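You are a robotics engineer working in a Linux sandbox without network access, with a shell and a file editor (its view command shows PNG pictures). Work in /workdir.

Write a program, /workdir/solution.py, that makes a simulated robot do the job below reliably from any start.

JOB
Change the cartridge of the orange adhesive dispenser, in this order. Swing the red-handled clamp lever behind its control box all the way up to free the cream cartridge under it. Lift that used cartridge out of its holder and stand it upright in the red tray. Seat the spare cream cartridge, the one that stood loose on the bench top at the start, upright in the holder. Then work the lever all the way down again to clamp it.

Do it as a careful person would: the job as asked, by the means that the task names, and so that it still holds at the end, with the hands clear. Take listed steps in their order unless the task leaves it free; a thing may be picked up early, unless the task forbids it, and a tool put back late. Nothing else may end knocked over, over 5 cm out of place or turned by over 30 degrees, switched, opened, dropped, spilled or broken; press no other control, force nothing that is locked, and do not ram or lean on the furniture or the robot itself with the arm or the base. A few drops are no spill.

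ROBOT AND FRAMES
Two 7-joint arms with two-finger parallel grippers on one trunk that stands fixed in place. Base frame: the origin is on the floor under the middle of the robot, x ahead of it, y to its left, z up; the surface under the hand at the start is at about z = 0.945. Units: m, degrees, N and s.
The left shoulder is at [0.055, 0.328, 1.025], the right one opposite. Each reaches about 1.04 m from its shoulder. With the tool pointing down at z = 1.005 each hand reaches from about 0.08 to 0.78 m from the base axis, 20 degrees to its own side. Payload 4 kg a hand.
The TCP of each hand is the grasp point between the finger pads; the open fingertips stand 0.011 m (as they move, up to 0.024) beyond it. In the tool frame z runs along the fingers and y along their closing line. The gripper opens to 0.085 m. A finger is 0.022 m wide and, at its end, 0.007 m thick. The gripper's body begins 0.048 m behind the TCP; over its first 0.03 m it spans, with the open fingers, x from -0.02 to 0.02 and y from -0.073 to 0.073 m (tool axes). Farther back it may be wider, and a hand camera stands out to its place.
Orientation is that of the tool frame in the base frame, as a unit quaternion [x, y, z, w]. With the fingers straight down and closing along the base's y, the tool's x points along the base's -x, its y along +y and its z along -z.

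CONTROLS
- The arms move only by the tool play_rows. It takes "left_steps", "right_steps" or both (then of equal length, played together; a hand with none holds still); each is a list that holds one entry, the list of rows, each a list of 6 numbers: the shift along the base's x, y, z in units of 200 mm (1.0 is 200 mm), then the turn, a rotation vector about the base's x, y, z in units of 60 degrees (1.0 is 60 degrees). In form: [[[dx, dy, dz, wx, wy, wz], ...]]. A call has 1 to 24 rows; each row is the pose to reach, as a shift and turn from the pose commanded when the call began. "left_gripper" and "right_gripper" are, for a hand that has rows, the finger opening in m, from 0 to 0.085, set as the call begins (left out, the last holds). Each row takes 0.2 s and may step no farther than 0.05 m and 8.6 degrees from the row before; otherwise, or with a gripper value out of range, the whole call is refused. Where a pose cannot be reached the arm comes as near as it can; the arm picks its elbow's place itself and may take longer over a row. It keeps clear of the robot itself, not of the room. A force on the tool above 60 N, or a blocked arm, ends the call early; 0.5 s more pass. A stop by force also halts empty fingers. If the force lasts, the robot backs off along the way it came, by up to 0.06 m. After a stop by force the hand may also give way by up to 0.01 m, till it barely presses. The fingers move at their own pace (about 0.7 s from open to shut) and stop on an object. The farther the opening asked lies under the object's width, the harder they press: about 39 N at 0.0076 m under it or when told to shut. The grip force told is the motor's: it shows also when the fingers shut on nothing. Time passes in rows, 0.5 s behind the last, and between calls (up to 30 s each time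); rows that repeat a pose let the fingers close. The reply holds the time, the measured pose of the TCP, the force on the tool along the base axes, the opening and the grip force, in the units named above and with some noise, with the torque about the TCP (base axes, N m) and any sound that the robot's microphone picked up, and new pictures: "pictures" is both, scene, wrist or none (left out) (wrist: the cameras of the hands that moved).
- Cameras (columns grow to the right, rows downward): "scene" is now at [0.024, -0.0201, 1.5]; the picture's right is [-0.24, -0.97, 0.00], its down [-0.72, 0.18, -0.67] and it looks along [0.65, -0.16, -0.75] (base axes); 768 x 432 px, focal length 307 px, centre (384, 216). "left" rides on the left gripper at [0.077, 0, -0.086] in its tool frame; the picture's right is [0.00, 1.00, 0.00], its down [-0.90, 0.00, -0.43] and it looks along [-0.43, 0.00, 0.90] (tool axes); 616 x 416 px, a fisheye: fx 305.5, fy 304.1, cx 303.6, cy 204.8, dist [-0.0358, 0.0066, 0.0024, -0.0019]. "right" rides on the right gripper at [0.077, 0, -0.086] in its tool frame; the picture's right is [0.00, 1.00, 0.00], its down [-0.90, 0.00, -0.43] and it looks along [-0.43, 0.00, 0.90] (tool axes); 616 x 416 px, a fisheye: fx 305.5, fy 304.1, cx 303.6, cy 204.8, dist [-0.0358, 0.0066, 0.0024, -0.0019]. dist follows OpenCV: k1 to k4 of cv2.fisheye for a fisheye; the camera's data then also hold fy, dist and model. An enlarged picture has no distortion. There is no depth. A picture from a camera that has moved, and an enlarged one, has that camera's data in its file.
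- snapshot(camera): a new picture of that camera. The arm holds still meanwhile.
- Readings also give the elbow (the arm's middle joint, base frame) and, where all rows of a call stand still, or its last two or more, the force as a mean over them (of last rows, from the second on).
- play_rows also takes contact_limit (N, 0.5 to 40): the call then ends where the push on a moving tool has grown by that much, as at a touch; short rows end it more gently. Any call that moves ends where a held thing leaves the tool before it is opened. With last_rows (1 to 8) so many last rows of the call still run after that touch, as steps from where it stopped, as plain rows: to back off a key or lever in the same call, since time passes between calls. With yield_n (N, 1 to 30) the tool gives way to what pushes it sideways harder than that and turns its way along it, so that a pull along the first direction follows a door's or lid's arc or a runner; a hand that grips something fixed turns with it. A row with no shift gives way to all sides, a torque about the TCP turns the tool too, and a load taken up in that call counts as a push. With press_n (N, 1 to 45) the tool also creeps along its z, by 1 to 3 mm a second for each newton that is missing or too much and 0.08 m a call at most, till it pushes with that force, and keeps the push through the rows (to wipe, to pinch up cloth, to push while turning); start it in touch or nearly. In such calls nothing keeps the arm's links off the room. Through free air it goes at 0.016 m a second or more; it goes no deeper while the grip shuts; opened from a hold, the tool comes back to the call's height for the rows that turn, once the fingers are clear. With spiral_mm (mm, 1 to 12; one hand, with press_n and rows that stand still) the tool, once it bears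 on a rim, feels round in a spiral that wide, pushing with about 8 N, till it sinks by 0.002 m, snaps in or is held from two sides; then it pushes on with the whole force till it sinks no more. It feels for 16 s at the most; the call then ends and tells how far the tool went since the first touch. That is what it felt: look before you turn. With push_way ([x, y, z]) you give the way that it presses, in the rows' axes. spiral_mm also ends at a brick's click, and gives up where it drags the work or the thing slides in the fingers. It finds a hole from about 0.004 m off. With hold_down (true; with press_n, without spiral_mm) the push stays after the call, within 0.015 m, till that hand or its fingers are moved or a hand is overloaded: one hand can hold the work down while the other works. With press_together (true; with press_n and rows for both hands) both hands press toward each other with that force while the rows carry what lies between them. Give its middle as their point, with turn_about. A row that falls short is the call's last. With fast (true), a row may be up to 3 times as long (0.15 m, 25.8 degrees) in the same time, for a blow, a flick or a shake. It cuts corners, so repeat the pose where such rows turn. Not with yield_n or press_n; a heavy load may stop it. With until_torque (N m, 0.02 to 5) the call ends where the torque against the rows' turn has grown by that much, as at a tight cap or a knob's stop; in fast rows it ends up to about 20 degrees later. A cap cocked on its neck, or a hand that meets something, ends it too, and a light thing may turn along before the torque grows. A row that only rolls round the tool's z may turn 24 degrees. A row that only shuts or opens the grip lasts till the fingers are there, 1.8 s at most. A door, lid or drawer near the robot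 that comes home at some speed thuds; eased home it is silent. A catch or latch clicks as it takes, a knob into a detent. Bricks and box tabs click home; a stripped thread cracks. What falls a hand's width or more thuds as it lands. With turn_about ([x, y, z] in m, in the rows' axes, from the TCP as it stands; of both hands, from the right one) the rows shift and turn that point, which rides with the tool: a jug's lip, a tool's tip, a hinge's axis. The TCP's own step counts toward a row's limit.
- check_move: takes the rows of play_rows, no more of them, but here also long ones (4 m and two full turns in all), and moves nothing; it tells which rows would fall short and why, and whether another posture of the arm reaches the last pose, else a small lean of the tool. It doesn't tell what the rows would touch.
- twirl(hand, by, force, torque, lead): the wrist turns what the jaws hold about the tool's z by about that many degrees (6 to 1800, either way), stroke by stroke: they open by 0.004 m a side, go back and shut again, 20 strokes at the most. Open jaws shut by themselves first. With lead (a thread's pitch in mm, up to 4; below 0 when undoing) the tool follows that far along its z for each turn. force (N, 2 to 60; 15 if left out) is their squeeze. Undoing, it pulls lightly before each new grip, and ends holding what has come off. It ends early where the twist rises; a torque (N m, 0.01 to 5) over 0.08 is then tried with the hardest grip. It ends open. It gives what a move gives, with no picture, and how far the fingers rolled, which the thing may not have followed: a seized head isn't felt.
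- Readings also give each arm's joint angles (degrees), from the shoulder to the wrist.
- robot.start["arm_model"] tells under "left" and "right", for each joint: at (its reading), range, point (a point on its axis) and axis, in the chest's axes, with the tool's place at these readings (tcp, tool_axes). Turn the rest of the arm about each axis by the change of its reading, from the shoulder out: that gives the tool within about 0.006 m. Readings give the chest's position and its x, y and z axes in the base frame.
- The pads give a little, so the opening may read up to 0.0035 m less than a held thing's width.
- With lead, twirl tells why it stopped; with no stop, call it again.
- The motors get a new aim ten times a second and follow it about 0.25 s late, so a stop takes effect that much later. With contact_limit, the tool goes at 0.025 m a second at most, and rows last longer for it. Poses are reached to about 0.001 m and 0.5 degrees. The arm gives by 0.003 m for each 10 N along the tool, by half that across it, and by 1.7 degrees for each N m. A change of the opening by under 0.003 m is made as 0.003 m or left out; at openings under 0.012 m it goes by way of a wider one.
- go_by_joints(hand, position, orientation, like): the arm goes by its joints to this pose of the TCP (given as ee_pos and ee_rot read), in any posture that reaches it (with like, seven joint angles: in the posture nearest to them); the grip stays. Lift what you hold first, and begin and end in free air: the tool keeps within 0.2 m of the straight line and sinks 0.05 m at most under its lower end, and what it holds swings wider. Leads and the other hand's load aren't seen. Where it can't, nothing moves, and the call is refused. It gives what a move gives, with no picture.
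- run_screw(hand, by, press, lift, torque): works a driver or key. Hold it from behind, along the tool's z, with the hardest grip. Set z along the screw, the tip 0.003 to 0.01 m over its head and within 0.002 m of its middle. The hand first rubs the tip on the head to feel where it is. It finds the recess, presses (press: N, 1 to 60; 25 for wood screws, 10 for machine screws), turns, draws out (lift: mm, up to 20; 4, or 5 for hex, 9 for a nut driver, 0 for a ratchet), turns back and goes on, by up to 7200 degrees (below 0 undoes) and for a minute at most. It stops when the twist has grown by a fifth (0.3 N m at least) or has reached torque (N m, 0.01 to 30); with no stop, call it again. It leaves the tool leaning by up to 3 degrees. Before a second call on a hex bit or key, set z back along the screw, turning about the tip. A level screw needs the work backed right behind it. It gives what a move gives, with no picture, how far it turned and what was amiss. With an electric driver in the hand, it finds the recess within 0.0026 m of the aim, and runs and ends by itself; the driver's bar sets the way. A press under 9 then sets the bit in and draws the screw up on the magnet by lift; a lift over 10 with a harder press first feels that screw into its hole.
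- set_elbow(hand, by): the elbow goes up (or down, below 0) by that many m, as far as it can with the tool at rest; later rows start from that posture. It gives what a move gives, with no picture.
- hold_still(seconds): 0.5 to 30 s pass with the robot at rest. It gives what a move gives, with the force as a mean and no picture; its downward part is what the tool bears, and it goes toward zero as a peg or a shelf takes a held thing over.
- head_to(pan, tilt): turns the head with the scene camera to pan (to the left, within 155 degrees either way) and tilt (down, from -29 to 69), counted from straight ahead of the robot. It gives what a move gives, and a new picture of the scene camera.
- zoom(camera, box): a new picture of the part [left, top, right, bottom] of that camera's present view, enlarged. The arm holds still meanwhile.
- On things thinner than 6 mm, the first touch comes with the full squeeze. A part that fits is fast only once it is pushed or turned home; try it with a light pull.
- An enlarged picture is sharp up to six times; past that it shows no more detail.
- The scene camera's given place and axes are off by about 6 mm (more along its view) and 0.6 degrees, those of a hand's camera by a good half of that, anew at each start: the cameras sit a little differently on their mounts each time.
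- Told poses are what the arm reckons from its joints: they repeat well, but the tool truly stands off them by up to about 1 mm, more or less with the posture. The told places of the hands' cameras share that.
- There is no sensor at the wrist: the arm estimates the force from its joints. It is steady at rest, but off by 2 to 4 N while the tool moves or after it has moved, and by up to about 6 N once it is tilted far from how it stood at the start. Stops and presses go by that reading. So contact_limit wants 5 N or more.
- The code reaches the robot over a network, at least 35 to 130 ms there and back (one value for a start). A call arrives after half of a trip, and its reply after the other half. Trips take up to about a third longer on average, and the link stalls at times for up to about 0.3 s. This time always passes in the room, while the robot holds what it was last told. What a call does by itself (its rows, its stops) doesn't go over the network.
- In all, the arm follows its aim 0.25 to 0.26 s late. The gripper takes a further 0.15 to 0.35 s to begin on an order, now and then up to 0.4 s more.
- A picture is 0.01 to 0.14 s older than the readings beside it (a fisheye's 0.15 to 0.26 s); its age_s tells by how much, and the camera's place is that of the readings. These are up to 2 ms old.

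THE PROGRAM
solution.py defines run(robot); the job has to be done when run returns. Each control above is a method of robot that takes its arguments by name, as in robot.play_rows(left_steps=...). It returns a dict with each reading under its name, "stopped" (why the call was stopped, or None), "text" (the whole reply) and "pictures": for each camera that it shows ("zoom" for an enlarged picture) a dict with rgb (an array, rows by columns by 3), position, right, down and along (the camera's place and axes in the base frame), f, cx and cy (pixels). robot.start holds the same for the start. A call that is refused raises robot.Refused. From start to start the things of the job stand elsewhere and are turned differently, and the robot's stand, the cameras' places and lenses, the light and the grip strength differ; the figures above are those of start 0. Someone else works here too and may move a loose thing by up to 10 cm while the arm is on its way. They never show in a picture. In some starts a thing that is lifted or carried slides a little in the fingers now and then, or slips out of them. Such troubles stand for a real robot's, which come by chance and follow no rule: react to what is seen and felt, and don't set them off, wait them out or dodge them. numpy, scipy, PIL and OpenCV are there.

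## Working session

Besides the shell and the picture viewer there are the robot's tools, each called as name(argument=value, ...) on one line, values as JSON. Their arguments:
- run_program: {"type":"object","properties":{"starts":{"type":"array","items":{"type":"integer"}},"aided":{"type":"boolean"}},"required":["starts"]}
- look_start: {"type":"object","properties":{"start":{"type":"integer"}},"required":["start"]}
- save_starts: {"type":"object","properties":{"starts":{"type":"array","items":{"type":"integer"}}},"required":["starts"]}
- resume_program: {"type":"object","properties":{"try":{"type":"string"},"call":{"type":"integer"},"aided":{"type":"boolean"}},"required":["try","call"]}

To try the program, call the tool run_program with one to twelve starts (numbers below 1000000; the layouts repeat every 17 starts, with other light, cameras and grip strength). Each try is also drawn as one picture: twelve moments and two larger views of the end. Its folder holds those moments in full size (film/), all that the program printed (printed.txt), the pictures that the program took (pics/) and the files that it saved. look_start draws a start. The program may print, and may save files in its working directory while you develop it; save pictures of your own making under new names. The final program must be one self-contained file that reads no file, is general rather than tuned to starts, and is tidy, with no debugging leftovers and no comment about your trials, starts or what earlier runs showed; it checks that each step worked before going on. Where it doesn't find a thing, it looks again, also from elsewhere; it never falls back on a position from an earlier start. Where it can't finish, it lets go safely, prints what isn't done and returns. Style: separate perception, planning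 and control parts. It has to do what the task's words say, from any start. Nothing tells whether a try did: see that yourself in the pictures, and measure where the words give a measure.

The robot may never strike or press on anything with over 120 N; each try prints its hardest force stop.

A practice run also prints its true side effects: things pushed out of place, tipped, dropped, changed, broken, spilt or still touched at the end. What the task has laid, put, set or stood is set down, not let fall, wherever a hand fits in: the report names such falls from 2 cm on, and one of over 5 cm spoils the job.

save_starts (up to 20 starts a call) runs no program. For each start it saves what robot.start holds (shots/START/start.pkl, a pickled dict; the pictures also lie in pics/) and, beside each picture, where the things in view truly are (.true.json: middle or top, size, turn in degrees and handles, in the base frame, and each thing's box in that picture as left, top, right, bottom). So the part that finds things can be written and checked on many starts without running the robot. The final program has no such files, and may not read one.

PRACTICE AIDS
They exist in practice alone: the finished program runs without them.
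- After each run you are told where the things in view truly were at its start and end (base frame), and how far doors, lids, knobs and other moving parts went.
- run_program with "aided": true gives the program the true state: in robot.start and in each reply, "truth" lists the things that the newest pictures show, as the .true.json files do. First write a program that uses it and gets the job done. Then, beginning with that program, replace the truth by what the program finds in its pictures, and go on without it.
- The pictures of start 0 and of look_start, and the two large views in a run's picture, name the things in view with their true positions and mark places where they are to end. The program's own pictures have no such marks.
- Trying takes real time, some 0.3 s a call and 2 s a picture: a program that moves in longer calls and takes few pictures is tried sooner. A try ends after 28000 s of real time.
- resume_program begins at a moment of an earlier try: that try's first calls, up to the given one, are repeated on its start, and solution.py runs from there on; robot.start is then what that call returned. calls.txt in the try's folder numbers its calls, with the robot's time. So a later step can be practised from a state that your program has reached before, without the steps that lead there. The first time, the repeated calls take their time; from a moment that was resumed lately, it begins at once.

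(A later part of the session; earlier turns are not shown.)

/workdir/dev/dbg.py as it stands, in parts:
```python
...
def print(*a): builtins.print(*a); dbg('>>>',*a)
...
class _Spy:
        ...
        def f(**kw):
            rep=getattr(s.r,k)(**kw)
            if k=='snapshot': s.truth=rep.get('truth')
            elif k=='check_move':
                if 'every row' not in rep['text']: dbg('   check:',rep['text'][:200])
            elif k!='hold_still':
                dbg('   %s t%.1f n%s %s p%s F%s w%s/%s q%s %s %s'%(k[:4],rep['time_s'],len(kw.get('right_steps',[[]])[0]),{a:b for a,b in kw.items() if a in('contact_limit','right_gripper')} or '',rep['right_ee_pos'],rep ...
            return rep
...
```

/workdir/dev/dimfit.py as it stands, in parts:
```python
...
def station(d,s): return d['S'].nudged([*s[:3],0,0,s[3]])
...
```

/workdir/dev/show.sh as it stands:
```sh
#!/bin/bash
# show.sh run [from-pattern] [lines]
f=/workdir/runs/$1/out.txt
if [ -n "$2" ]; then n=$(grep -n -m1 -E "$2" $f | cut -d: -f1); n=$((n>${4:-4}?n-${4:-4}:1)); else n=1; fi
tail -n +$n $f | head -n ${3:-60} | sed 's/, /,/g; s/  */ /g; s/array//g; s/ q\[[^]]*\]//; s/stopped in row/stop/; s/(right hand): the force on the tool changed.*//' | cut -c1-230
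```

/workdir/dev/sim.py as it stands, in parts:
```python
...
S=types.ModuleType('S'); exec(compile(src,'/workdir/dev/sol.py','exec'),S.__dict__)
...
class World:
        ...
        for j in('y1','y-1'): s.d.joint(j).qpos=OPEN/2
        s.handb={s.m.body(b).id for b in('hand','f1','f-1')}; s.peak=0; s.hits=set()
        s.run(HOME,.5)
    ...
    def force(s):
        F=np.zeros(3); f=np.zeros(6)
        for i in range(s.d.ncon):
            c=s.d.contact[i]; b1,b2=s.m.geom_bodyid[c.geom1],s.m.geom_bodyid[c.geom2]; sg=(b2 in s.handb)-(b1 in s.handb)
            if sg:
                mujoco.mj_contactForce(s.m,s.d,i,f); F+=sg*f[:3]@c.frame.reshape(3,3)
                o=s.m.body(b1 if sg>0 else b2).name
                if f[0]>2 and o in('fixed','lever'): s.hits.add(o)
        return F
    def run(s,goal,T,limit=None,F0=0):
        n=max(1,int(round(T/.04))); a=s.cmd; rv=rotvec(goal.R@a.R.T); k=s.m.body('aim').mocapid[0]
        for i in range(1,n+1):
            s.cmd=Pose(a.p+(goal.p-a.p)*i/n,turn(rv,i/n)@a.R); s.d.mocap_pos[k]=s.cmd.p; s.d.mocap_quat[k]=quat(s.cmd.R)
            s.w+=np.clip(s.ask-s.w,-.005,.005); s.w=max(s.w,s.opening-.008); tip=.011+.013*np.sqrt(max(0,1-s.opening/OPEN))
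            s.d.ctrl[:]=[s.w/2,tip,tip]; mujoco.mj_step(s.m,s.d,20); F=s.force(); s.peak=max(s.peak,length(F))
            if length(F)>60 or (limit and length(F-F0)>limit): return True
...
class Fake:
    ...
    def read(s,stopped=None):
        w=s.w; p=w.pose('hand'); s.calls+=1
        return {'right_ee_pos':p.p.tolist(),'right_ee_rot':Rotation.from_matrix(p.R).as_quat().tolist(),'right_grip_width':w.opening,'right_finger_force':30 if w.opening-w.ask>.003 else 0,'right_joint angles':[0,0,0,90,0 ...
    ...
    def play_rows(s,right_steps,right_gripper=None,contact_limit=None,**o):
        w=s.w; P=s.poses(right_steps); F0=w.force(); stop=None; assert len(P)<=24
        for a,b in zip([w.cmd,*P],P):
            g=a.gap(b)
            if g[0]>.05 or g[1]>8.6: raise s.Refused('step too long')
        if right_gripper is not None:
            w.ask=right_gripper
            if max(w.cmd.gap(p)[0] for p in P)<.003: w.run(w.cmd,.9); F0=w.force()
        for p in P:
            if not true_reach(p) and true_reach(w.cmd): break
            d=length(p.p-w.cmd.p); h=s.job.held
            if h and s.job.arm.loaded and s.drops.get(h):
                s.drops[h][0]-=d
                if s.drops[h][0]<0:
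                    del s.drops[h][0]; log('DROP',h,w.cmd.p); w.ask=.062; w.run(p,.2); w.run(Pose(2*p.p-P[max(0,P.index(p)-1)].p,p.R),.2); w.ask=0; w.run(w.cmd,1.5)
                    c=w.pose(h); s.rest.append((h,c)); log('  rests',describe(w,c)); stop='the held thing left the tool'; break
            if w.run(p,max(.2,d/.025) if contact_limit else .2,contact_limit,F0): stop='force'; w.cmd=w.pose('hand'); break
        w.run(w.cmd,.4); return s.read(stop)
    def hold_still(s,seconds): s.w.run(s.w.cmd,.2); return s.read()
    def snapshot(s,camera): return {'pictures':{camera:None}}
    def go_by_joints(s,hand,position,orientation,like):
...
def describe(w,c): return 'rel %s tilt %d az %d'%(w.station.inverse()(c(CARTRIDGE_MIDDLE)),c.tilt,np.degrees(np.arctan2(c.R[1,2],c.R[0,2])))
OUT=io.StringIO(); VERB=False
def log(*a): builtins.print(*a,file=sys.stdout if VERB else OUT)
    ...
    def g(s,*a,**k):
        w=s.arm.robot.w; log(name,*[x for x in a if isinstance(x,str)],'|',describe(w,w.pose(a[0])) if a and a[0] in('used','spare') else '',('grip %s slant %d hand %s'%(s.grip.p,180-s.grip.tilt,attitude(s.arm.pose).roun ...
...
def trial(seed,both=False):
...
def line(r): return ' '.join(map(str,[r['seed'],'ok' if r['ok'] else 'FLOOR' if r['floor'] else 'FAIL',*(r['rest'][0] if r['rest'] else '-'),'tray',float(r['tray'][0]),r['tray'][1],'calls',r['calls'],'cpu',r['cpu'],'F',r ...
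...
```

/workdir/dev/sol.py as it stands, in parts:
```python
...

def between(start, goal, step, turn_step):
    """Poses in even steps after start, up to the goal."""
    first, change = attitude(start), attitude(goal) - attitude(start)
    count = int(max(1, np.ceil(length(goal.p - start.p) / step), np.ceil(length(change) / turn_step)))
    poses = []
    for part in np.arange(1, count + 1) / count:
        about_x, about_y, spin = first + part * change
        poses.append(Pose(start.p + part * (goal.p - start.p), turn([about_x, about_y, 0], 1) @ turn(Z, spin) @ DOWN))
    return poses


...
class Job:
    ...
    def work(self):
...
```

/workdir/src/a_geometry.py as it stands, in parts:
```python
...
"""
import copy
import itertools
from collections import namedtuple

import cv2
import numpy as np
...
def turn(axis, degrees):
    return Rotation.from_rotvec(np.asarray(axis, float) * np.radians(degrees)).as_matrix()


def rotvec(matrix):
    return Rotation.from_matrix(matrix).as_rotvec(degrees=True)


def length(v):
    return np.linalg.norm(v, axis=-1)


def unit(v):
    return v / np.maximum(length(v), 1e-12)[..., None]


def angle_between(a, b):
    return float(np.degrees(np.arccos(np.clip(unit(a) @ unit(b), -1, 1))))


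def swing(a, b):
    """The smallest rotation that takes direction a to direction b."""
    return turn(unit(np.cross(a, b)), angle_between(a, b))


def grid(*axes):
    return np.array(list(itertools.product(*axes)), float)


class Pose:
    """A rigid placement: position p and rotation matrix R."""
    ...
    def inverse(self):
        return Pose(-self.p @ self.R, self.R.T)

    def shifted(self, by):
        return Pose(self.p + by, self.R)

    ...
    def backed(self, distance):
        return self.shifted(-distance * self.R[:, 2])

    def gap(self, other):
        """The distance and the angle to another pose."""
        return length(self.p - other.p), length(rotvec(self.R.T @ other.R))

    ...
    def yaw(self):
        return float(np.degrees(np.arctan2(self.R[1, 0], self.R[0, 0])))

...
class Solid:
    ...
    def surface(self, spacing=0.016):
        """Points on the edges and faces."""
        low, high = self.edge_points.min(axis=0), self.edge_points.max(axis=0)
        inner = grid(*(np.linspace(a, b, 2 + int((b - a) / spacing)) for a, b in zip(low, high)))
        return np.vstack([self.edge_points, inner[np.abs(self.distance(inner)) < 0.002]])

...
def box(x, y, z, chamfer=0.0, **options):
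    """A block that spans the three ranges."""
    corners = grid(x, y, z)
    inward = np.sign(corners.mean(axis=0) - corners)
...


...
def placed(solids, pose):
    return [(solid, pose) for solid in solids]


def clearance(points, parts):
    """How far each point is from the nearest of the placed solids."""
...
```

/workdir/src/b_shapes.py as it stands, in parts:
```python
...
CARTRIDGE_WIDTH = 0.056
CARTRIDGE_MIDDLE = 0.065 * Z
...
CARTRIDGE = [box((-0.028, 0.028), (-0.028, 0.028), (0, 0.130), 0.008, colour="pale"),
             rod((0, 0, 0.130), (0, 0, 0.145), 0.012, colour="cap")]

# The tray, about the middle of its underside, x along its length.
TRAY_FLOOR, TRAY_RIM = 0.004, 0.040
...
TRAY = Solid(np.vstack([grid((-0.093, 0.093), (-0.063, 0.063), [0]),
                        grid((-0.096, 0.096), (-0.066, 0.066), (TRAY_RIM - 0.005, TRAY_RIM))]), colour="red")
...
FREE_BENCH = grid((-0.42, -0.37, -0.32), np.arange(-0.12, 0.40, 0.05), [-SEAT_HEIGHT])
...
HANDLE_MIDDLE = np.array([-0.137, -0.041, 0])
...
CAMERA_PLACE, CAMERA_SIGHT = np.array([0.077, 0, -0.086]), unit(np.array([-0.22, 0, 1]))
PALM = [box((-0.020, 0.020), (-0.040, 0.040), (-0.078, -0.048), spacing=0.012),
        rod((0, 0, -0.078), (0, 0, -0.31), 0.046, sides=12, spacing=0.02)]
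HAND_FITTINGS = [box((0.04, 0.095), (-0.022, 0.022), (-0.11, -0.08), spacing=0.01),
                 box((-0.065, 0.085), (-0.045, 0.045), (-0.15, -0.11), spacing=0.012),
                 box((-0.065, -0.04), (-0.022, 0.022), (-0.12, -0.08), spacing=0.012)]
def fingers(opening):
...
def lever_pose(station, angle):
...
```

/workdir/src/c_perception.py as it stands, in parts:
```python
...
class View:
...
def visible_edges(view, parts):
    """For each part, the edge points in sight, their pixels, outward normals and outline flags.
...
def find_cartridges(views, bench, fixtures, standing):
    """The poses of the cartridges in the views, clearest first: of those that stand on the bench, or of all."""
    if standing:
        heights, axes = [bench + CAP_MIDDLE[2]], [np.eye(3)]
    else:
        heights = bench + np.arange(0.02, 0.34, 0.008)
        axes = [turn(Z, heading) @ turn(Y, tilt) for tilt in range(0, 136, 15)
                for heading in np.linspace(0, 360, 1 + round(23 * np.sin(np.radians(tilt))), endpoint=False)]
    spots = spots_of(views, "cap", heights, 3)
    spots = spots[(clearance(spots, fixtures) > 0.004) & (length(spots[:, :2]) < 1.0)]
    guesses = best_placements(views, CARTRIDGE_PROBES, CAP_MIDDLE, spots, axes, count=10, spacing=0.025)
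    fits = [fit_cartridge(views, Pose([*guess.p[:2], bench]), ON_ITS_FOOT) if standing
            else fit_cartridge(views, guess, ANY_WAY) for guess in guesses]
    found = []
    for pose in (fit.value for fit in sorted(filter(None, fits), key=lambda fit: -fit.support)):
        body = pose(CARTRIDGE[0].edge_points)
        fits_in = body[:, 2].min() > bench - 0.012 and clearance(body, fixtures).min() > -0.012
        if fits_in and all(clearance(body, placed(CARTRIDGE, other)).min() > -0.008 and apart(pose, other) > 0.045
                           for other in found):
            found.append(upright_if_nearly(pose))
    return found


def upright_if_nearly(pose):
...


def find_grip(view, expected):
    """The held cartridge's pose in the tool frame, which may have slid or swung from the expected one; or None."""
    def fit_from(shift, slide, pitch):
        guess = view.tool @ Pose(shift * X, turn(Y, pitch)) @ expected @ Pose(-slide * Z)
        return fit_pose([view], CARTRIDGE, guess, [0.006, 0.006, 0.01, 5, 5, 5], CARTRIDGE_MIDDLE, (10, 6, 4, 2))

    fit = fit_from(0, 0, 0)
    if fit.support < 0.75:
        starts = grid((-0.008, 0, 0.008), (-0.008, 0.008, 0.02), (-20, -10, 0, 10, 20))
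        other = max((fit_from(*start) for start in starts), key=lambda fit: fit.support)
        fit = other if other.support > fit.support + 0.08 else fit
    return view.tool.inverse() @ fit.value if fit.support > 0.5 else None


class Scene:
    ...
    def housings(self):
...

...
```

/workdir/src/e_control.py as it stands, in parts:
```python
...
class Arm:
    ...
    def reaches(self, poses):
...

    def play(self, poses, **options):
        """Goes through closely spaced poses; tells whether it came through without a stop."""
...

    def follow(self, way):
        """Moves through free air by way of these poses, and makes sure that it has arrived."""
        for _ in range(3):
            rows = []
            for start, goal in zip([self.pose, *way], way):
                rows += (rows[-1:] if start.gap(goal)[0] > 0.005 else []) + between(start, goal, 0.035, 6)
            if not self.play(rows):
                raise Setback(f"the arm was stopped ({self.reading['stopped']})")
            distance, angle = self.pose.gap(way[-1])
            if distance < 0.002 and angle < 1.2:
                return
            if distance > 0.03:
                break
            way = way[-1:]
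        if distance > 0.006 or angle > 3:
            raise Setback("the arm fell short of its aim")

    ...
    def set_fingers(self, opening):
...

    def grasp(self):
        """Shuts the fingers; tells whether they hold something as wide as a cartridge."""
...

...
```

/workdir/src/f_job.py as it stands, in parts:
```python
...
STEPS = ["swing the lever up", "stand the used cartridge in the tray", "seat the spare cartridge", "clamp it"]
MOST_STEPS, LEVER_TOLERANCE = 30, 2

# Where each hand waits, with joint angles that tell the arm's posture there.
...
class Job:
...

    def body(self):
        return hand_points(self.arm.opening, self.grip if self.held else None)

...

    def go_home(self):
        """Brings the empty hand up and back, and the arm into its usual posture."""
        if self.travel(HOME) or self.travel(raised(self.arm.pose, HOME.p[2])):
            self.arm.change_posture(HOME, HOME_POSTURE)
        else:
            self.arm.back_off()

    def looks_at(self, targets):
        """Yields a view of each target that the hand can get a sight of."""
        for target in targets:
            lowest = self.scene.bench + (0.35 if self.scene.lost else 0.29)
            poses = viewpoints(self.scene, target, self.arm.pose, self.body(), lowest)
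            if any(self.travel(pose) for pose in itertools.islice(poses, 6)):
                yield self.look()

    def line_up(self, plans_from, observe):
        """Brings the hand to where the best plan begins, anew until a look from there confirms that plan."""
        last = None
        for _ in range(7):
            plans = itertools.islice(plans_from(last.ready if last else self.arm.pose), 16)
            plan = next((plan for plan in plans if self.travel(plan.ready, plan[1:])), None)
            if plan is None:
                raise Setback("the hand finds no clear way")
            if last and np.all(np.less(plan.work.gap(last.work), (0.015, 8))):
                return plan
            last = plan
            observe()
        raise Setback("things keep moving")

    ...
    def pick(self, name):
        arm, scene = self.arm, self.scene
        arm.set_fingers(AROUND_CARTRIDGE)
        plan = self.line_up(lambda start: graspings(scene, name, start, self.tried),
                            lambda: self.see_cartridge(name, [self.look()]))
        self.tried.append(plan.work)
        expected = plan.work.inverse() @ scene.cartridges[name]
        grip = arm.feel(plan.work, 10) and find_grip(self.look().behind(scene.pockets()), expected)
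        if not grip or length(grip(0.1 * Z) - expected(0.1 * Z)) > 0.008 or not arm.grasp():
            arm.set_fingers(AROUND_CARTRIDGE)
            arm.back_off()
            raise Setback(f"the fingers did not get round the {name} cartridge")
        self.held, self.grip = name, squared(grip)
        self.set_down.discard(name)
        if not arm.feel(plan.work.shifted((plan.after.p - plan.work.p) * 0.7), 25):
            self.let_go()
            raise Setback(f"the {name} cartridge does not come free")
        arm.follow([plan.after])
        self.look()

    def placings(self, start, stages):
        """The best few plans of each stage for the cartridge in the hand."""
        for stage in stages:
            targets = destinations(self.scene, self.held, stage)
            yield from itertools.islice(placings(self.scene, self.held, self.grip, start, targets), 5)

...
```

```bash
cd /workdir; cp -r src src_bak1; python - <<'E'
import re
p='src/a_geometry.py'; s=open(p).read()
s=s.replace('''    return Rotation.from_rotvec(np.asarray(axis, float) * np.radians(degrees)).as_matrix()''','''    return cv2.Rodrigues(np.asarray(axis, float) * np.radians(degrees))[0]''')
s=s.replace('''    return Rotation.from_matrix(matrix).as_rotvec(degrees=True)''','''    return np.degrees(cv2.Rodrigues(matrix)[0][:, 0])''')
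s=s.replace('''    return np.linalg.norm(v, axis=-1)''','''    return np.sqrt(np.square(v).sum(axis=-1))''')
s=s.replace('''    return float(np.degrees(np.arccos(np.clip(unit(a) @ unit(b), -1, 1))))''','''    return math.degrees(math.acos(max(-1.0, min(1.0, unit(a) @ unit(b)))))''')
s=s.replace('''        return float(np.degrees(np.arctan2(self.R[1, 0], self.R[0, 0])))''','''        return math.degrees(math.atan2(self.R[1, 0], self.R[0, 0]))''')
s=s.replace('import copy\nimport itertools\n','import copy\nimport functools\nimport itertools\nimport math\n')
open(p,'w').write(s)

p='src/c_perception.py'; s=open(p).read()
old=s[s.index("        body = pose(CARTRIDGE[0].edge_points)"):s.index("            found.append(upright_if_nearly(pose))")]
new='''        body = pose(np.vstack([CARTRIDGE[0].edge_points, grid([0], [0], (0.03, 0.065, 0.1))]))
        others = fixtures + [part for other in found for part in placed(CARTRIDGE, other)]
        if body[:, 2].min() > bench - 0.012 and clearance(body, others).min() > -0.010:
'''
s=s.replace(old,new)
s=s.replace('''    """The held cartridge's pose in the tool frame, which may have slid or swung from the expected one; or None."""
''','''    """The held cartridge's pose in the tool frame, which may have slid or swung from the expected one; or None.

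    Where something blocks the sight of it, the expected pose stands.
    """
''')
s=s.replace('''    fit = fit_from(0, 0, 0)
    if fit.support''','''    if sum(len(points) for points, *_ in visible_edges(view, placed(CARTRIDGE, view.tool @ expected))) < 40:
        return expected
    fit = fit_from(0, 0, 0)
    if fit.support''')
open(p,'w').write(s)
E
cat > src/d_planning.py <<'E'
# ======================================================================================
# Planning
# ======================================================================================

DOWN = np.diag([-1.0, 1.0, -1.0])
SHOULDER = np.array([0.055, -0.328, 1.025])
UPPER_ARM, FOREARM, WRIST_BEHIND_TCP = 0.421, 0.314, 0.31
SHORTEST_REACH, LONGEST_REACH, SHARPEST_BEND = 0.27, 0.727, 114
STANDOFF = 0.075        # the hand comes in and leaves along its fingers over this distance
HOVER = 0.06            # a cartridge is lifted and lowered straight over this height
AROUND_CARTRIDGE, CLOSE_AROUND_CARTRIDGE, AROUND_HANDLE, CAGING_HANDLE = 0.080, 0.066, 0.045, 0.023

# Ways to hold a cartridge: the fingers' slant to its axis, the height on it, how far the TCP stays back, a cost.
# All keep the cartridge's corners clear of the links behind the finger pads.
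HOLDS = [(20, 0.112, 0, 0), (5, 0.112, 0, 0.4), (35, 0.111, 0.006, 0.5), (50, 0.110, 0.009, 1.0),
         (65, 0.108, 0.009, 1.0), (80, 0.090, 0.007, 1.2), (95, 0.085, 0.005, 1.6),
         (80, 0.112, 0.007, 1.8), (95, 0.112, 0.005, 2.2), (110, 0.105, 0.011, 2.6),
         (65, 0.075, 0.014, 2.0), (80, 0.055, 0.007, 1.8), (95, 0.050, 0.005, 1.8), (110, 0.065, 0.011, 2.0),
         (80, 0.020, 0.007, 2.8), (100, 0.018, 0.007, 2.6), (115, 0.022, 0.009, 2.4), (130, 0.020, 0.009, 2.2),
         (145, 0.019, 0.006, 2.4), (160, 0.018, 0, 2.4), (175, 0.018, 0, 2.6)]
# The side that the hand comes from, how far askew to it, and which way round the hand is.
APPROACHES = grid(range(0, 360, 90), (0, -15, 15), (0, 180))

# Where a cartridge may be set down, in order of preference; from the last two it is picked up anew.
WHERE_IT_BELONGS, STANDING_ASIDE, LYING_ASIDE = STAGES = range(3)
ROOM_AROUND = box((-0.048, 0.048), (-0.048, 0.048), (-0.02, 0.165), spacing=0.02).surface(0.03)

# The hand waits at `ready`, works at `work` and goes on to `after`; around that its fingers have this opening.
Plan = namedtuple("Plan", "ready work after opening")


def hand_rotation(yaw=0, lean=0, roll=0):
    """Fingers down, rolled about the vertical, leaning forward, and all that turned by yaw."""
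    return turn(Z, yaw) @ turn(Y, -lean) @ turn(Z, roll) @ DOWN


def heading(pose):
    return math.degrees(math.atan2(*(pose.p - SHOULDER)[1::-1]))


def attitude(pose):
    """The hand's lean (about x and y) and its spin, unwrapped so that no turn crosses the wrist's stop."""
    x, y, _ = way = pose.R[:, 2]
    lean, stop = unit(np.array([y, -x, 0])) * angle_between(way, -Z), heading(pose) + 40
    return np.array([*lean[:2], stop - (stop - Pose(R=turn(lean, -1) @ pose.R @ DOWN).yaw) % 360])


def pose_with(position, angles):
    """The hand's pose at a position with this attitude."""
    return Pose(position, turn([*angles[:2], 0], 1) @ turn(Z, angles[2]) @ DOWN)


def between(start, goal, step, turn_step):
    """Poses in even steps after start, up to the goal."""
    first, change = attitude(start), attitude(goal) - attitude(start)
    count = int(max(1, np.ceil(length(goal.p - start.p) / step), np.ceil(length(change) / turn_step)))
    return [pose_with(start.p + part * (goal.p - start.p), first + part * change)
            for part in np.arange(1, count + 1) / count]


def through(poses, step, turn_step):
    return [pose for start, goal in zip(poses, poses[1:]) for pose in between(start, goal, step, turn_step)]


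def stretch(pose):
    return pose.p - WRIST_BEHIND_TCP * pose.R[:, 2] - SHOULDER


def wrist_bend(pose):
    """The angle between the fingers and the forearm while the elbow is at its highest."""
    arm = stretch(pose)
    span, way = length(arm), unit(arm)
    along = (UPPER_ARM ** 2 - FOREARM ** 2 + span ** 2) / (2 * span)
    elbow = along * way + math.sqrt(max(0.0, UPPER_ARM ** 2 - along ** 2)) * unit(Z - way[2] * way)
    return angle_between(arm - elbow, pose.R[:, 2])


def overreach(pose):
    """By how much the arm's stretch or the wrist's bend passes its limit; a degree counts as 2 mm."""
    span = length(stretch(pose))
    return max(SHORTEST_REACH - span, span - LONGEST_REACH, 0.002 * (wrist_bend(pose) - SHARPEST_BEND))


def in_reach(pose):
    return overreach(pose) < 0 and -290 < attitude(pose)[2] - heading(pose) < 20


def retreat(pose):
    """The pose drawn back along the fingers, as far as the reach allows."""
    poses = (pose.backed(part * STANDOFF) for part in (1, 0.7, 0.4))
    return next((back for back in poses if overreach(back) < 0.004), pose)


def raised(pose, height):
    """The pose at that height, drawn toward the shoulder as far as the reach demands."""
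    inward = -unit(stretch(pose) * [1, 1, 0])
    poses = [Pose([*pose.p[:2], height] + distance * inward, pose.R) for distance in np.arange(0, 0.2, 0.005)]
    return next((pose for pose in poses if overreach(pose) < -0.002), poses[0])


def strain(pose, start):
    """A cost for the hand's attitude: far from the easy one, or from that at the start."""
    angles, easy = attitude(pose), np.array([0, -20, heading(pose) - 35])
    return length(angles - easy) / 120 + length(angles - attitude(start)) / 240


@functools.cache
def hand_points(opening):
    return np.vstack([solid.surface() for solid in fingers(opening) + PALM + HAND_FITTINGS])


def load_points(grip, slides=(0,)):
    """Points on the held cartridge, also where it would be after sliding this far."""
    return np.vstack([grip(CARTRIDGE_POINTS - slide * Z) for slide in slides])


class Space:
    """The room that points which ride with the hand have among the obstacles."""

    AMPLE, CELL = 0.03, 0.04

    def __init__(self, points, obstacles):
        cells, cell_of = np.unique(np.round(points / self.CELL), axis=0, return_inverse=True)
        self.points, self.cells, self.cell_of = points, cells * self.CELL, cell_of.ravel()
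        self.obstacles = obstacles

    def room(self, poses):
        """The clearance at each pose, told up to what is ample."""
        R, p = np.array([pose.R for pose in poses]), np.array([pose.p for pose in poses])
        least, cells = np.full(len(poses), self.AMPLE), self.cells @ R.transpose(0, 2, 1) + p[:, None]
        for solid, where in self.obstacles:
            near = solid.distance((cells - where.p) @ where.R) < self.AMPLE + self.CELL
            if near.any():
                i, j = np.nonzero(near[:, self.cell_of])
                points = np.einsum("nab,nb->na", R[i], self.points[j]) + p[i]
                np.minimum.at(least, i, solid.distance((points - where.p) @ where.R))
        return least


def explore(start, goal, passable, rounds=500):
    """A way through a narrow place, by two random trees of passable steps that grow toward each other; or None."""
    def state(pose):
        return np.array([*pose.p, *attitude(pose) / 300])

    def grow(tree, aim, stride):
        """Adds steps toward the aim while they are passable; tells whether it got there."""
        last = int(np.argmin(length(np.array([node for node, _ in tree]) - aim)))
        node, way = tree[last]
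        for _ in range(stride):
            node = node + (aim - node) * min(1.0, 0.03 / max(length(aim - node), 1e-9))
            way = [*way, pose_with(node[:3], 300 * node[3:])]
            if not passable(way[-2:]):
                return False
            tree.append((node, way))
            if length(aim - node) < 1e-6:
                return True
        return False

    random, trees = np.random.default_rng(0), [[(state(pose), [pose])] for pose in (start, goal)]
    for turn_of in range(rounds):
        one, other = trees[turn_of % 2], trees[1 - turn_of % 2]
        size, aim = len(one), one[random.integers(len(one))][0] + random.normal([0, 0, 0.05, 0, 0, 0], 0.06)
        grow(one, aim, 4)
        if len(one) > size and grow(other, one[-1][0], 60):
            way, short = trees[0][-1][1] + trees[1][-1][1][-2::-1], [start]
            while len(way) > 1:
                skip = next(i for i in range(len(way) - 1, 0, -1) if i == 1 or passable([way[0], way[i]]))
                way = way[skip:]
                short.append(way[0])
            return short
    return None


def routes(start, goal, space, floor):
    """Ways to the goal, roomy and low ones first. Away from their ends they keep above the floor height."""
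    ends, tolerated = space.room([start, goal]), max(0.0, overreach(start), overreach(goal)) + 0.002

    def passable(way, margin):
        poses = through(way, 0.015, 6)
        from_ends = np.array([pose.p for pose in poses]) - [[start.p], [goal.p]]
        midway = length(from_ends[..., :2]).min(axis=0) > 0.12
        needed = np.minimum(margin, (ends[:, None] + 0.1 * length(from_ends)).min(axis=0) - 0.003)
        return (all(overreach(pose) < tolerated for pose in poses) and np.all(space.room(poses) > needed)
                and all(pose(space.points)[:, 2].min() > floor for pose in itertools.compress(poses, midway)))

    heights = max(start.p[2], goal.p[2]) + np.arange(0, 0.25, 0.015)
    ways = [[start, goal]] + [[start, raised(start, z), raised(goal, z), goal] for z in heights]
    if length((goal.p - start.p)[:2]) > 0.1:
        ways = [way for way in ways if all(pose(space.points)[:, 2].min() > floor for pose in way[1:-1] or way)]
    for margin in (0.022, 0.012):
        yield from (way[1:] for way in ways if passable(way, margin))
    for margin in (0.012, 0.003):
        way = explore(start, goal, functools.partial(passable, margin=margin))
        if way:
            yield way[1:]


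def viewpoints(scene, target, start, space, lowest):
    """Hand poses that show the target, steep and easy ones first."""
    options = []
    for lean, roll, distance in grid((0, 15, 30, 45), (0, -45, -90, -135, -180), (0.34, 0.42, 0.50)):
        R = hand_rotation(heading(Pose(target)) / 3, lean, roll)
        sight = R @ CAMERA_SIGHT
        tool = Pose(target - distance * sight - R @ CAMERA_PLACE, R)
        if tool.p[2] > lowest and in_reach(tool):
            hidden = clearance(target - np.outer(np.arange(0.03, 0.3, 0.01), sight), scene.housings()).min() < 0
            options.append((angle_between(sight, -Z) / 25 + strain(tool, start) + 3 * distance + 2 * hidden, tool))
    return (tool for tool in cheapest_first(options) if space.room([tool])[0] > 0.025)


def cheapest_first(options):
    return [choice for _, choice in sorted(options, key=lambda option: option[0])]


def on_handle(station, angle):
    """The hand's pose with the fingers round the lever's handle; it leans further where the reach is short."""
    handle = lever_pose(station, angle)(HANDLE_MIDDLE - 0.009 * Y)
    poses = [Pose(handle, hand_rotation(station.yaw, 42 + 0.04 * angle + extra, -90)).backed(0.006) for extra in range(20)]
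    return next((pose for pose in poses if length(stretch(pose)) < LONGEST_REACH), poses[-1])


def destinations(scene, name, stage):
    """Poses for the cartridge at this stage, each with a cost."""
    if stage == WHERE_IT_BELONGS and name == "spare":
        return [(0, scene.station @ Pose(R=turn(Z, yaw))) for yaw in range(0, 360, 90)]
    if stage == WHERE_IT_BELONGS:
        return [(0, scene.tray @ Pose(TRAY_FLOOR * Z, turn(Z, yaw))) for yaw in range(0, 360, 10)]
    obstacles, options = scene.obstacles(without=name) + placed([TRAY], scene.tray), []
    for spot in scene.station(FREE_BENCH):
        if stage == STANDING_ASIDE:
            poses = [Pose(spot, turn(Z, yaw)) for yaw in (0, 30, 60)]
        else:
            poses = [Pose(spot + CARTRIDGE_WIDTH / 2 * Z, turn(Z, heading(Pose(spot)) + yaw) @ turn(Y, -90))
                     @ Pose(-CARTRIDGE_MIDDLE) for yaw in (-70, -35, 0, 35, 70)]
        for pose in poses:
            if clearance(np.maximum(pose(ROOM_AROUND), [-1, -1, spot[2] + 0.015]), obstacles).min() > 0:
                cost = 2 * length((spot - scene.cartridges[name].p)[:2]) + 4 * max(0, length(spot - SHOULDER) - 0.55)
                options += [(cost, pose @ Pose(R=turn(Z, roll))) for roll in range(0, 360, 90)]
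    return options


def placings(space, grip, start, targets):
    """Plans to set down the cartridge, held with this grip, at one of the targets; the best first."""
    options = [(cost, target @ grip.inverse()) for cost, target in targets]
    options = [(cost + strain(tool, start), tool) for cost, tool in options if tool.R[2, 2] < 0.1 and in_reach(tool)]
    plans = [Plan(tool.shifted(HOVER * Z), tool, tool.backed(STANDOFF), AROUND_CARTRIDGE) for tool in cheapest_first(options)]
    tight = []
    for plan in (plan for plan in plans if in_reach(plan.ready) and in_reach(plan.after)):
        room = space.room([plan.ready, *through(plan[:3], 0.03, 10)]).min()
        if room > 0.012:
            yield plan
        elif room > 0.003:
            tight.append(plan)
    yield from tight


def squared(grip):
    """The cartridge's pose in the tool frame once the fingers have centred it and lie flat on its sides."""
    side = max([*grip.R[:, :2].T, *-grip.R[:, :2].T], key=lambda normal: normal[1])
    turned = Pose(R=swing(side, Y)) @ grip
    return turned.shifted(-turned.p[1] * Y)


def holding(hold, yaw, roll):
    """The hand's pose in the cartridge's frame."""
    slant, height, back, _ = hold
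    return Pose(height * Z, hand_rotation(yaw, slant, roll)).backed(back)


def lift_off(tool, cartridge, obstacles):
    """Where the hand can draw the cartridge straight away from what it rests on; or None."""
    grip = squared(tool.inverse() @ cartridge)
    space = Space(np.vstack([hand_points(CARTRIDGE_WIDTH), load_points(grip)]), obstacles)
    least = min(space.room([tool])[0], 0) - 0.002
    back, along = -tool.R[:, 2], cartridge.R[:, 2] * np.sign(cartridge.R[:, 2] @ -tool.R[:, 2])
    for distance, way in itertools.product((HOVER, HOVER / 2), (Z, unit(Z + back), back, unit(along + Z), along)):
        lift = [tool.shifted(part * distance * way) for part in (0.15, 0.3, 0.5, 0.75, 1)]
        if way[2] > 0.1 and in_reach(lift[-1]):
            room = space.room(lift)
            if room.min() > least and room[-1] > -0.002:
                return lift[-1]
    return None


def graspings(scene, name, start, tried):
    """Plans to pick up a cartridge: first those after which it can go straight to where it belongs.

    Hand poses like those that were tried before come later.
    """
    cartridge, obstacles = scene.cartridges[name], scene.obstacles(without=name)
    spaces = {opening: Space(hand_points(opening), obstacles) for opening in (AROUND_CARTRIDGE, CLOSE_AROUND_CARTRIDGE)}
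    targets = functools.cache(lambda stage: destinations(scene, name, stage))

    @functools.cache
    def leads_to(stage, hold, roll):
        return any(placings(spaces[AROUND_CARTRIDGE], holding(hold, 0, roll).inverse(), start, targets(stage)))

    options = []
    for hold, (face, askew, roll) in itertools.product(HOLDS, APPROACHES):
        tool = cartridge @ holding(hold, face + askew, roll)
        ready = retreat(tool)
        if tool.R[2, 2] > -0.4 or ready is tool or not in_reach(tool):
            continue
        repeats = sum(np.all(np.less(tool.gap(other), (0.02, 8))) for other in tried)
        for opening in spaces if askew == 0 else [AROUND_CARTRIDGE]:
            room = spaces[opening].room([tool, *between(tool, ready, 0.02, 10)]).min()
            if room > 0:
                cost = hold[3] + abs(askew) / 15 + 70 * (AROUND_CARTRIDGE - opening) + 150 * max(0, 0.008 - room)
                options.append((cost + strain(tool, start), (repeats, hold, roll, Plan(ready, tool, None, opening))))
    options = cheapest_first(options)
    for times, stage in itertools.product(sorted({option[0] for option in options}), STAGES):
        for repeats, hold, roll, plan in options:
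            if repeats == times and leads_to(stage, hold, roll):
                after = lift_off(plan.work, cartridge, obstacles)
                if after:
                    yield plan._replace(after=after)

E
python - <<'E'
p='/workdir/src/b_shapes.py'; s=open(p).read()
s=s.replace('''colour="cap")]
''','''colour="cap")]
CARTRIDGE_POINTS = np.vstack([CARTRIDGE[0].surface()[::2], CARTRIDGE[1].edge_points[::6]])
''',1)
open(p,'w').write(s)
p='/workdir/src/f_job.py'; s=open(p).read()
old=s[s.index("    def body(self):"):s.index("    def go_home(self):")]
new='''    def space(self):
        """The room that the hand has, with what it holds."""
        points = hand_points(round(self.arm.opening, 3))
        if self.held:
            points = np.vstack([points, load_points(self.grip, slides=(0, 0.012))])
        return Space(points, self.scene.obstacles(without=self.held))

    def travel(self, goal, onward=()):
        """Goes to the goal if there is a clear way from which the arm also reaches the onward poses."""
        arm, space = self.arm, self.space()
        ways = routes(arm.pose, goal, space, floor=self.scene.bench + (0.33 if self.scene.lost else 0.16))
        way = next((way for way in itertools.islice(ways, 3) if arm.reaches([*way, *onward])), None)
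        if way is None:
            return False
        legs = [(space.room(between(start, end, 0.015, 6)).min() < NARROW, end) for start, end in zip([arm.pose, *way], way)]
        for narrow, group in itertools.groupby(legs, key=lambda leg: leg[0]):
            arm.follow([end for _, end in group], carefully=narrow)
        return True

'''
s=s.replace(old,new)
s=s.replace("viewpoints(self.scene, target, self.arm.pose, self.body(), lowest)","viewpoints(self.scene, target, self.arm.pose, self.space(), lowest)")
s=s.replace("self.travel(plan.ready, plan[1:])","self.travel(plan.ready, [plan.work, plan.after])")
s=s.replace("MOST_STEPS, LEVER_TOLERANCE = 30, 2","MOST_STEPS, LEVER_TOLERANCE = 30, 2\nNARROW = 0.008          # with less room than this the hand feels its way")
s=s.replace('''        self.tried.append(plan.work)
''','''        self.tried.append(plan.work)
        if plan.opening != AROUND_CARTRIDGE:
            arm.set_fingers(plan.opening)
''')
s=s.replace('''or not arm.grasp():
            arm.set_fingers(AROUND_CARTRIDGE)''','''or not arm.grasp():
            arm.set_fingers(plan.opening)''')
s=s.replace('''        for stage in stages:
            targets = destinations(self.scene, self.held, stage)
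            yield from itertools.islice(placings(self.scene, self.held, self.grip, start, targets), 5)''','''        space = Space(hand_points(AROUND_CARTRIDGE), self.scene.obstacles(without=self.held))
        for stage in stages:
            yield from itertools.islice(placings(space, self.grip, start, destinations(self.scene, self.held, stage)), 5)''')
open(p,'w').write(s)
p='/workdir/src/e_control.py'; s=open(p).read()
s=s.replace('''    def follow(self, way):
        """Moves through free air by way of these poses, and makes sure that it has arrived."""
''','''    def follow(self, way, carefully=False):
        """Moves through free air by way of these poses, and makes sure that it has arrived."""
        step, turn_step, options = (0.01, 3, {"contact_limit": 20}) if carefully else (0.035, 6, {})
''')
s=s.replace('''between(start, goal, 0.035, 6)
            if not self.play(rows):''','''between(start, goal, step, turn_step)
            if not self.play(rows, **options):''')
open(p,'w').write(s)
E
cd dev; sed -i 's/^for n in(.pick.,.put.,.search.,.shove.): trace(n)/&\nS.MOST_STEPS=int(os.environ.get("STEPS",12))/' sim.py; python build.py; time python sim.py v 2; python -m cProfile -s tottime sim.py v 17 | head -32
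```

```text
pick used | rel [0.    0.    0.065] tilt 0 az 0 
put used | rel [0.    0.001 0.124] tilt 0 az 60 grip [0.037 0.    0.105] slant 19 hand [ -0. -20.  -0.]
DROP used [ 0.673 -0.086  1.186]
  rests rel [-0.091 -0.07   0.018] tilt 94 az -109
>>> Setback: the cartridge slipped out of the fingers.
search |  
pick used | rel [-0.091 -0.07   0.018] tilt 93 az -109 
>>> Setback: the hand finds no clear way.
pick used | rel [-0.091 -0.07   0.017] tilt 93 az -108 
>>> Setback: the hand finds no clear way.
pick used | rel [-0.091 -0.07   0.017] tilt 93 az -108 
>>> Setback: the hand finds no clear way.
pick used | rel [-0.091 -0.07   0.017] tilt 93 az -108 
>>> Setback: the hand finds no clear way.
pick used | rel [-0.091 -0.07   0.017] tilt 93 az -108 
>>> Setback: the hand finds no clear way.
pick used | rel [-0.092 -0.069  0.017] tilt 93 az -108 
>>> Setback: the hand finds no clear way.
pick used | rel [-0.092 -0.069  0.017] tilt 93 az -108 
>>> Setback: the hand finds no clear way.
pick used | rel [-0.092 -0.069  0.017] tilt 92 az -107 
>>> Setback: the hand finds no clear way.
pick used | rel [-0.092 -0.069  0.017] tilt 92 az -107 
>>> Setback: the hand finds no clear way.
STOP there were too many setbacks
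2 FAIL used rel [-0.091 -0.07   0.018] tilt 94 az -109 tray 0.0 0 calls 54 cpu 5 F 7 there were too many setbacks
pick used | rel [0.    0.    0.065] tilt 0 az 0 
put used | rel [ 0.    -0.002  0.125] tilt 0 az -44 grip [0.038 0.001 0.105] slant 20 hand [ -0. -20.  -0.]
pick spare | rel [-0.297 -0.043  0.045] tilt 0 az 133 
>>> Setback: the fingers did not get round the spare cartridge.
pick spare | rel [-0.297 -0.043  0.045] tilt 0 az -130 
put spare | rel [-0.296 -0.044  0.104] tilt 0 az 31 grip [ 0.039 -0.001  0.104] slant 20 hand [ 13. -16.  39.]
DROP spare [ 0.659 -0.119  1.037]
  rests rel [-0.001  0.001  0.065] tilt 0 az -95
>>> Setback: the cartridge slipped out of the fingers.
search |  
pick spare | rel [-0.001  0.001  0.065] tilt 0 az -144 
put spare | rel [-0.001  0.002  0.124] tilt 0 az 160 grip [ 0.037 -0.     0.107] slant 19 hand [ -5. -19. -15.]
17 ok spare rel [-0.001  0.001  0.065] tilt 0 az -95 tray 0.0 0 calls 89 cpu 8 F 45 
         3335083 function calls (3308206 primitive calls) in 15.895 seconds

   Ordered by: internal time

   ncalls  tottime  percall  cumtime  percall filename:lineno(function)
    188/0    6.132    0.033    0.000          sim.py:45(opening)
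     2955    2.250    0.001    2.250    0.001 {built-in method mujoco._functions.mj_step}
   325259    1.713    0.000    1.713    0.000 {method 'reduce' of 'numpy.ufunc' objects}
     1255    0.747    0.001    3.196    0.003 sol.py:773(room)
 2089/245    0.740    0.000    0.012    0.000 sim.py:47(force)
    46921    0.584    0.000    2.011    0.000 sol.py:110(distance)
   152567    0.357    0.000    0.827    0.000 sol.py:37(unit)
   223084    0.338    0.000    0.713    0.000 sol.py:33(length)
    42230    0.274    0.000    0.274    0.000 {Rodrigues}
    26561    0.170    0.000    0.965    0.000 sol.py:715(wrist_bend)
     7150    0.155    0.000    0.155    0.000 {method 'nonzero' of 'numpy.ndarray' objects}
     7150    0.129    0.000    0.129    0.000 {built-in method numpy._core._multiarray_umath.c_einsum}
    53938    0.101    0.000    0.101    0.000 sol.py:711(stretch)
      816    0.097    0.000    0.716    0.001 sol.py:740(raised)
real	0m5.941s
user	0m5.813s
sys	0m0.060s
```

```bash
cd /workdir/dev; python - <<'E'
s=open('sim.py').read()
s=s.replace("w.run(w.cmd,.4); return s.read(stop)","w.run(w.cmd,.4)\n        if DETAIL or stop=='force': log('    play n%d'%len(P),right_gripper or '',contact_limit or '',w.pose('hand').p,attitude(w.pose('hand')).round(),'w%.4f'%w.opening,stop or '',w.touch if stop else '')\n        return s.read(stop)")
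s=s.replace("OUT=io.StringIO(); VERB=False","OUT=io.StringIO(); VERB=False; DETAIL=os.environ.get('D')")
s=s.replace("        F=np.zeros(3); f=np.zeros(6)\n","        F=np.zeros(3); f=np.zeros(6); T={}\n")
s=s.replace("                if f[0]>2 and o in('fixed','lever'): s.hits.add(o)\n","                if f[0]>2 and o in('fixed','lever'): s.hits.add(o)\n                if f[0]>1: T[o]=s.pose('hand').inverse()(c.pos)\n        if length(F)>6: s.touch=T\n")
s=s.replace("s.hits=set()","s.hits=set(); s.touch=None")
s=s.replace("S.MOST_STEPS=","""_g=S.graspings
def graspings(sc,name,start,tried):
    n=0
    for p in _g(sc,name,start,tried):
        n+=1; g=p.work.inverse()@sc.cartridges[name]
        if DETAIL: log('   grasp plan slant %d h %.3f'%(180-g.tilt,g.inverse().p[2]),attitude(p.work).round(),p.opening,p.after.p-p.work.p)
        yield p
    log('   grasp plans exhausted after',n)
S.graspings=graspings
S.MOST_STEPS=""")
open('sim.py','w').write(s)
E
D=1 python sim.py v 17 | sed -n '/pick spare/,/DROP/p' | head -40
cat > why.py <<'E'
import sim,sys
from sim import *
def why(sc,name,top=8):
    c=sc.cartridges[name]; obs=sc.obstacles(name); rows=[]
    for hold,(face,askew,roll) in itertools.product(HOLDS,APPROACHES):
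        tool=c@holding(hold,face+askew,roll)
        if tool.R[2,2]>-0.2: continue
        op=.066 if askew==0 else .08; H=hand_points(op); ps=[tool.backed(p*STANDOFF) for p in(0,.15,.3,.6)]
        d=np.array([clearance(np.array([p(H) for p in ps]),[o]).min(axis=0) for o in obs]); i,j=np.unravel_index(d.argmin(),d.shape)
        rows.append((min(d.min(),.01)-max(0,overreach(tool))/3,hold[:2],askew,roll,attitude(tool).round(),'over %.3f %.3f'%(overreach(tool),overreach(ps[-1])),int(in_reach(tool)),'room %.4f'%d.min(),sc.station.inverse()(obs[i][1](obs[i][0].middle)).round(2),H[j].round(2),tool,hold))
    for r in sorted(rows,key=lambda r:-r[0])[:top]:
        tool,hold=r[-2:]; sp=Space(hand_points(.08),obs)
        print(*r[1:-2],'lift',lift_off(tool,c,obs) is not None,[int(any(placings(sp,holding(hold,0,r[3]).inverse(),tool,destinations(sc,name,st)))) for st in STAGES])
if __name__=='__main__':
    sim.S.MOST_STEPS=int(os.environ.get('STEPS',6))
    for a in sys.argv[1:]:
        r=trial(int(a)); n=r['rest'][0][0]; print(line(r),'| now',describe(r['w'],r['w'].pose(n)),r['w'].station.p); why(r['job'].scene,n,int(os.environ.get('TOP',6)))
E
python why.py 2
```

```text
pick spare | rel [-0.297 -0.043  0.045] tilt 0 az 133 
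    play n2 0.08  [0.241 0.082 1.046] [  8. -18.  23.] w0.0800  
   grasp plan slant 19 h 0.112 [ 10. -17.  29.] 0.08 [0.   0.   0.06]
    play n12   [ 0.341 -0.175  1.042] [ 10. -17.  29.] w0.0800  
   grasp plan slant 19 h 0.112 [ 10. -18.  29.] 0.08 [0.   0.   0.06]
    play n1   [ 0.342 -0.175  1.043] [ 10. -18.  29.] w0.0800  
    play n15  10 [ 0.365 -0.162  0.972] [ 10. -18.  29.] w0.0800  
    play n2   [ 0.365 -0.162  0.973] [ 11. -17.  29.] w0.0605  
    play n2 0.08  [ 0.365 -0.162  0.972] [ 10. -18.  29.] w0.0800  
    play n3   [ 0.342 -0.175  1.043] [ 10. -18.  29.] w0.0800  
>>> Setback: the fingers did not get round the spare cartridge.
    play n7   [ 0.35  -0.22   1.235] [ -2. -10. -10.] w0.0800  
pick spare | rel [-0.297 -0.043  0.045] tilt 0 az -130 
    play n2 0.08  [ 0.35  -0.22   1.235] [ -2. -10. -10.] w0.0800  
   grasp plan slant 50 h 0.116 [-36. -35. -46.] 0.08 [0.   0.   0.06]
    play n20   [ 0.32  -0.116  1.024] [-36. -35. -46.] w0.0800  
   grasp plan slant 19 h 0.112 [ 12. -16.  39.] 0.08 [0.   0.   0.06]
    play n17   [ 0.344 -0.18   1.043] [ 12. -16.  39.] w0.0800  
   grasp plan slant 19 h 0.112 [ 13. -16.  39.] 0.08 [0.   0.   0.06]
    play n1   [ 0.344 -0.18   1.042] [ 13. -16.  39.] w0.0800  
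    play n16  10 [ 0.364 -0.163  0.971] [ 13. -16.  39.] w0.0800  
    play n2   [ 0.364 -0.163  0.972] [ 13. -15.  39.] w0.0555  
    play n9  25 [ 0.364 -0.163  1.013] [ 13. -16.  39.] w0.0555  
    play n1   [ 0.364 -0.163  1.031] [ 13. -16.  39.] w0.0555  
put spare | rel [-0.296 -0.044  0.104] tilt 0 az 31 grip [ 0.039 -0.001  0.104] slant 20 hand [ 13. -16.  39.]
    play n20   [ 0.66  -0.12   1.051] [  1. -20.   0.] w0.0555  
    play n1   [ 0.659 -0.119  1.052] [  0. -20.   0.] w0.0555  
DROP spare [ 0.659 -0.119  1.037]
pick spare | rel [-0.001  0.001  0.065] tilt 0 az -144 
    play n2 0.08  [0.252 0.088 1.184] [-0. -0. 21.] w0.0800  
   grasp plan slant 19 h 0.112 [ -5. -19. -15.] 0.08 [0.   0.   0.06]
    play n13   [ 0.634 -0.112  1.063] [ -5. -19. -15.] w0.0800  
   grasp plan slant 19 h 0.112 [ -5. -19. -15.] 0.08 [0.   0.   0.06]
    play n1   [ 0.633 -0.11   1.062] [ -5. -19. -15.] w0.0800  
    play n15  10 [ 0.657 -0.117  0.992] [ -5. -19. -15.] w0.0800  
    play n2   [ 0.657 -0.117  0.992] [ -3. -20. -14.] w0.0583  
    play n9  25 [ 0.657 -0.117  1.033] [ -7. -18. -16.] w0.0555  
    play n1   [ 0.657 -0.117  1.052] [ -5. -19. -15.] w0.0555  
put spare | rel [-0.001  0.002  0.124] tilt 0 az 160 grip [ 0.037 -0.     0.107] slant 19 hand [ -5. -19. -15.]
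    play n3   [ 0.659 -0.119  1.053] [ -1. -19.  -0.] w0.0555  
2 FAIL used rel [-0.091 -0.07   0.018] tilt 94 az -109 tray 0.0 0 calls 36 cpu 3 F 7 there were too many setbacks | now rel [-0.091 -0.07   0.017] tilt 93 az -108 [ 0.71 -0.07  0.88]
(65, 0.075) 0.0 0.0 [  43.   30. -118.] over -0.008 0.023 1 room -0.0004 [-0.18 -0.01  0.07] [-0.01 -0.04  0.02] lift True [1, 1, 1]
(80, 0.112) 15.0 0.0 [  23.   23. -111.] over -0.029 -0.009 1 room -0.0050 [-0.21 -0.33  0.03] [-0.06  0.02 -0.08] lift True [1, 1, 1]
(95, 0.112) 15.0 0.0 [   9.   29. -107.] over 0.002 0.033 0 room -0.0062 [-0.18 -0.01  0.07] [ 0.02 -0.07 -0.04] lift False [0, 0, 1]
(95, 0.112) 15.0 180.0 [   9.   29. -287.] over 0.002 0.033 0 room -0.0062 [-0.18 -0.01  0.07] [-0.02  0.07 -0.04] lift False [1, 1, 1]
(80, 0.055) 15.0 0.0 [  23.   23. -111.] over -0.020 0.006 1 room -0.0070 [-0.18 -0.01  0.07] [-0.02 -0.07 -0.04] lift True [0, 0, 1]
(80, 0.055) 15.0 180.0 [  23.   23. -291.] over -0.020 0.006 0 room -0.0070 [-0.18 -0.01  0.07] [ 0.02  0.07 -0.04] lift False [1, 1, 1]
```

```bash
cd /workdir/dev; ./show.sh 012_start51 "^pick spare" 14 0; time timeout 560 python sim.py r 0 68 > r1.txt; grep -v " ok " r1.txt | sort -k5 -n | cut -c1-150; tail -1 r1.txt
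```

```text
pick spare
 play t119.5 n2 {'right_gripper': 0.08} p[0.2403,0.0826,1.0459] F[-1.6,0.1,-0.9] w0.0803/0.0 
 play t124.0 n12 p[0.3415,-0.1762,1.0406] F[-0.6,-0.7,0.1] w0.0803/0.1 
 look 14 [ 0.3414 -0.1762 1.0407] a[ 10. -18. 29.] | T 
 update_cartridge True 0.1s {'used': ([0.2643,0.0943,0.9352],0,23),'spare': ([0.3628,-0.1625,0.9311],0,-46)}
 play t127.0 n1 p[0.3412,-0.1751,1.0411] F[0.0,-0.8,0.1] w0.0803/0.1 
 play t130.5 n15 {'contact_limit': 10} p[0.3617,-0.1619,0.9704] F[-2.0,-0.6,0.6] w0.0803/0.1 
 look 15 [ 0.3619 -0.162 0.9708] a[ 10. -17. 29.] | T 
 play t133.6 n2 {'right_gripper': 0.0} p[0.3623,-0.1625,0.9721] F[-1.8,0.2,2.2] w0.0569/26.4 
 play t137.0 n9 {'contact_limit': 25} p[0.3624,-0.1628,1.0113] F[0.8,-1.6,-4.9] w0.0569/26.5 
 play t137.8 n1 p[0.3635,-0.1623,1.0303] F[-0.8,-0.9,-4.8] w0.0569/26.4 
 look 16 [ 0.3631 -0.1622 1.0308] a[ 10. -17. 29.] | held [ 0.0389 -0.0007 0.1066] tilt 0.1 | T 
put spare
 play t146.0 n20 p[0.6606,-0.1188,1.051] F[-2.0,-1.1,-3.2] w0.0569/26.1 
0 FAIL used rel [-0.263  0.11   0.046] tilt 30 az -78 tray 0.0 0 calls 54 cpu 9 F 7 there were too many setbacks
12 FAIL used rel [0.021 0.025 0.075] tilt 46 az 51 tray 0.0 0 calls 74 cpu 8 F 8 there were too many setbacks
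2 FAIL used rel [-0.091 -0.07   0.018] tilt 94 az -109 tray 0.0 0 calls 54 cpu 6 F 7 there were too many setbacks
20 FAIL spare rel [-0.211 -0.124  0.008] tilt 89 az -21 tray 0.0 0 calls 68 cpu 7 F 10 there were too many setbacks
22 FAIL spare rel [-0.267 -0.026  0.045] tilt 0 az -55 tray 0.0 0 calls 160 cpu 14 F 39 there were too many setbacks
35 FAIL used rel [-0.087  0.057  0.048] tilt 31 az 70 tray 0.0 0 calls 54 cpu 6 F 9 there were too many setbacks
49 FAIL used rel [-0.1   -0.038  0.008] tilt 89 az -86 tray 0.0 0 calls 54 cpu 5 F 6 there were too many setbacks
57 FAIL spare rel [-0.104  0.052  0.044] tilt 38 az 90 tray 0.0 0 calls 72 cpu 7 F 15 there were too many setbacks
59 FAIL spare rel [-0.073  0.032  0.036] tilt 117 az -133 tray 0.0 0 calls 204 cpu 34 F 17 fixed there were too many setbacks
8 FAIL used rel [-0.095  0.044  0.04 ] tilt 44 az 84 tray 0.0 0 calls 54 cpu 6 F 10 there were too many setbacks
dropped 67 ok 57 floor 0 undropped ok 1 of 1
real	5m2.746s
user	9m52.513s
sys	0m0.211s
```

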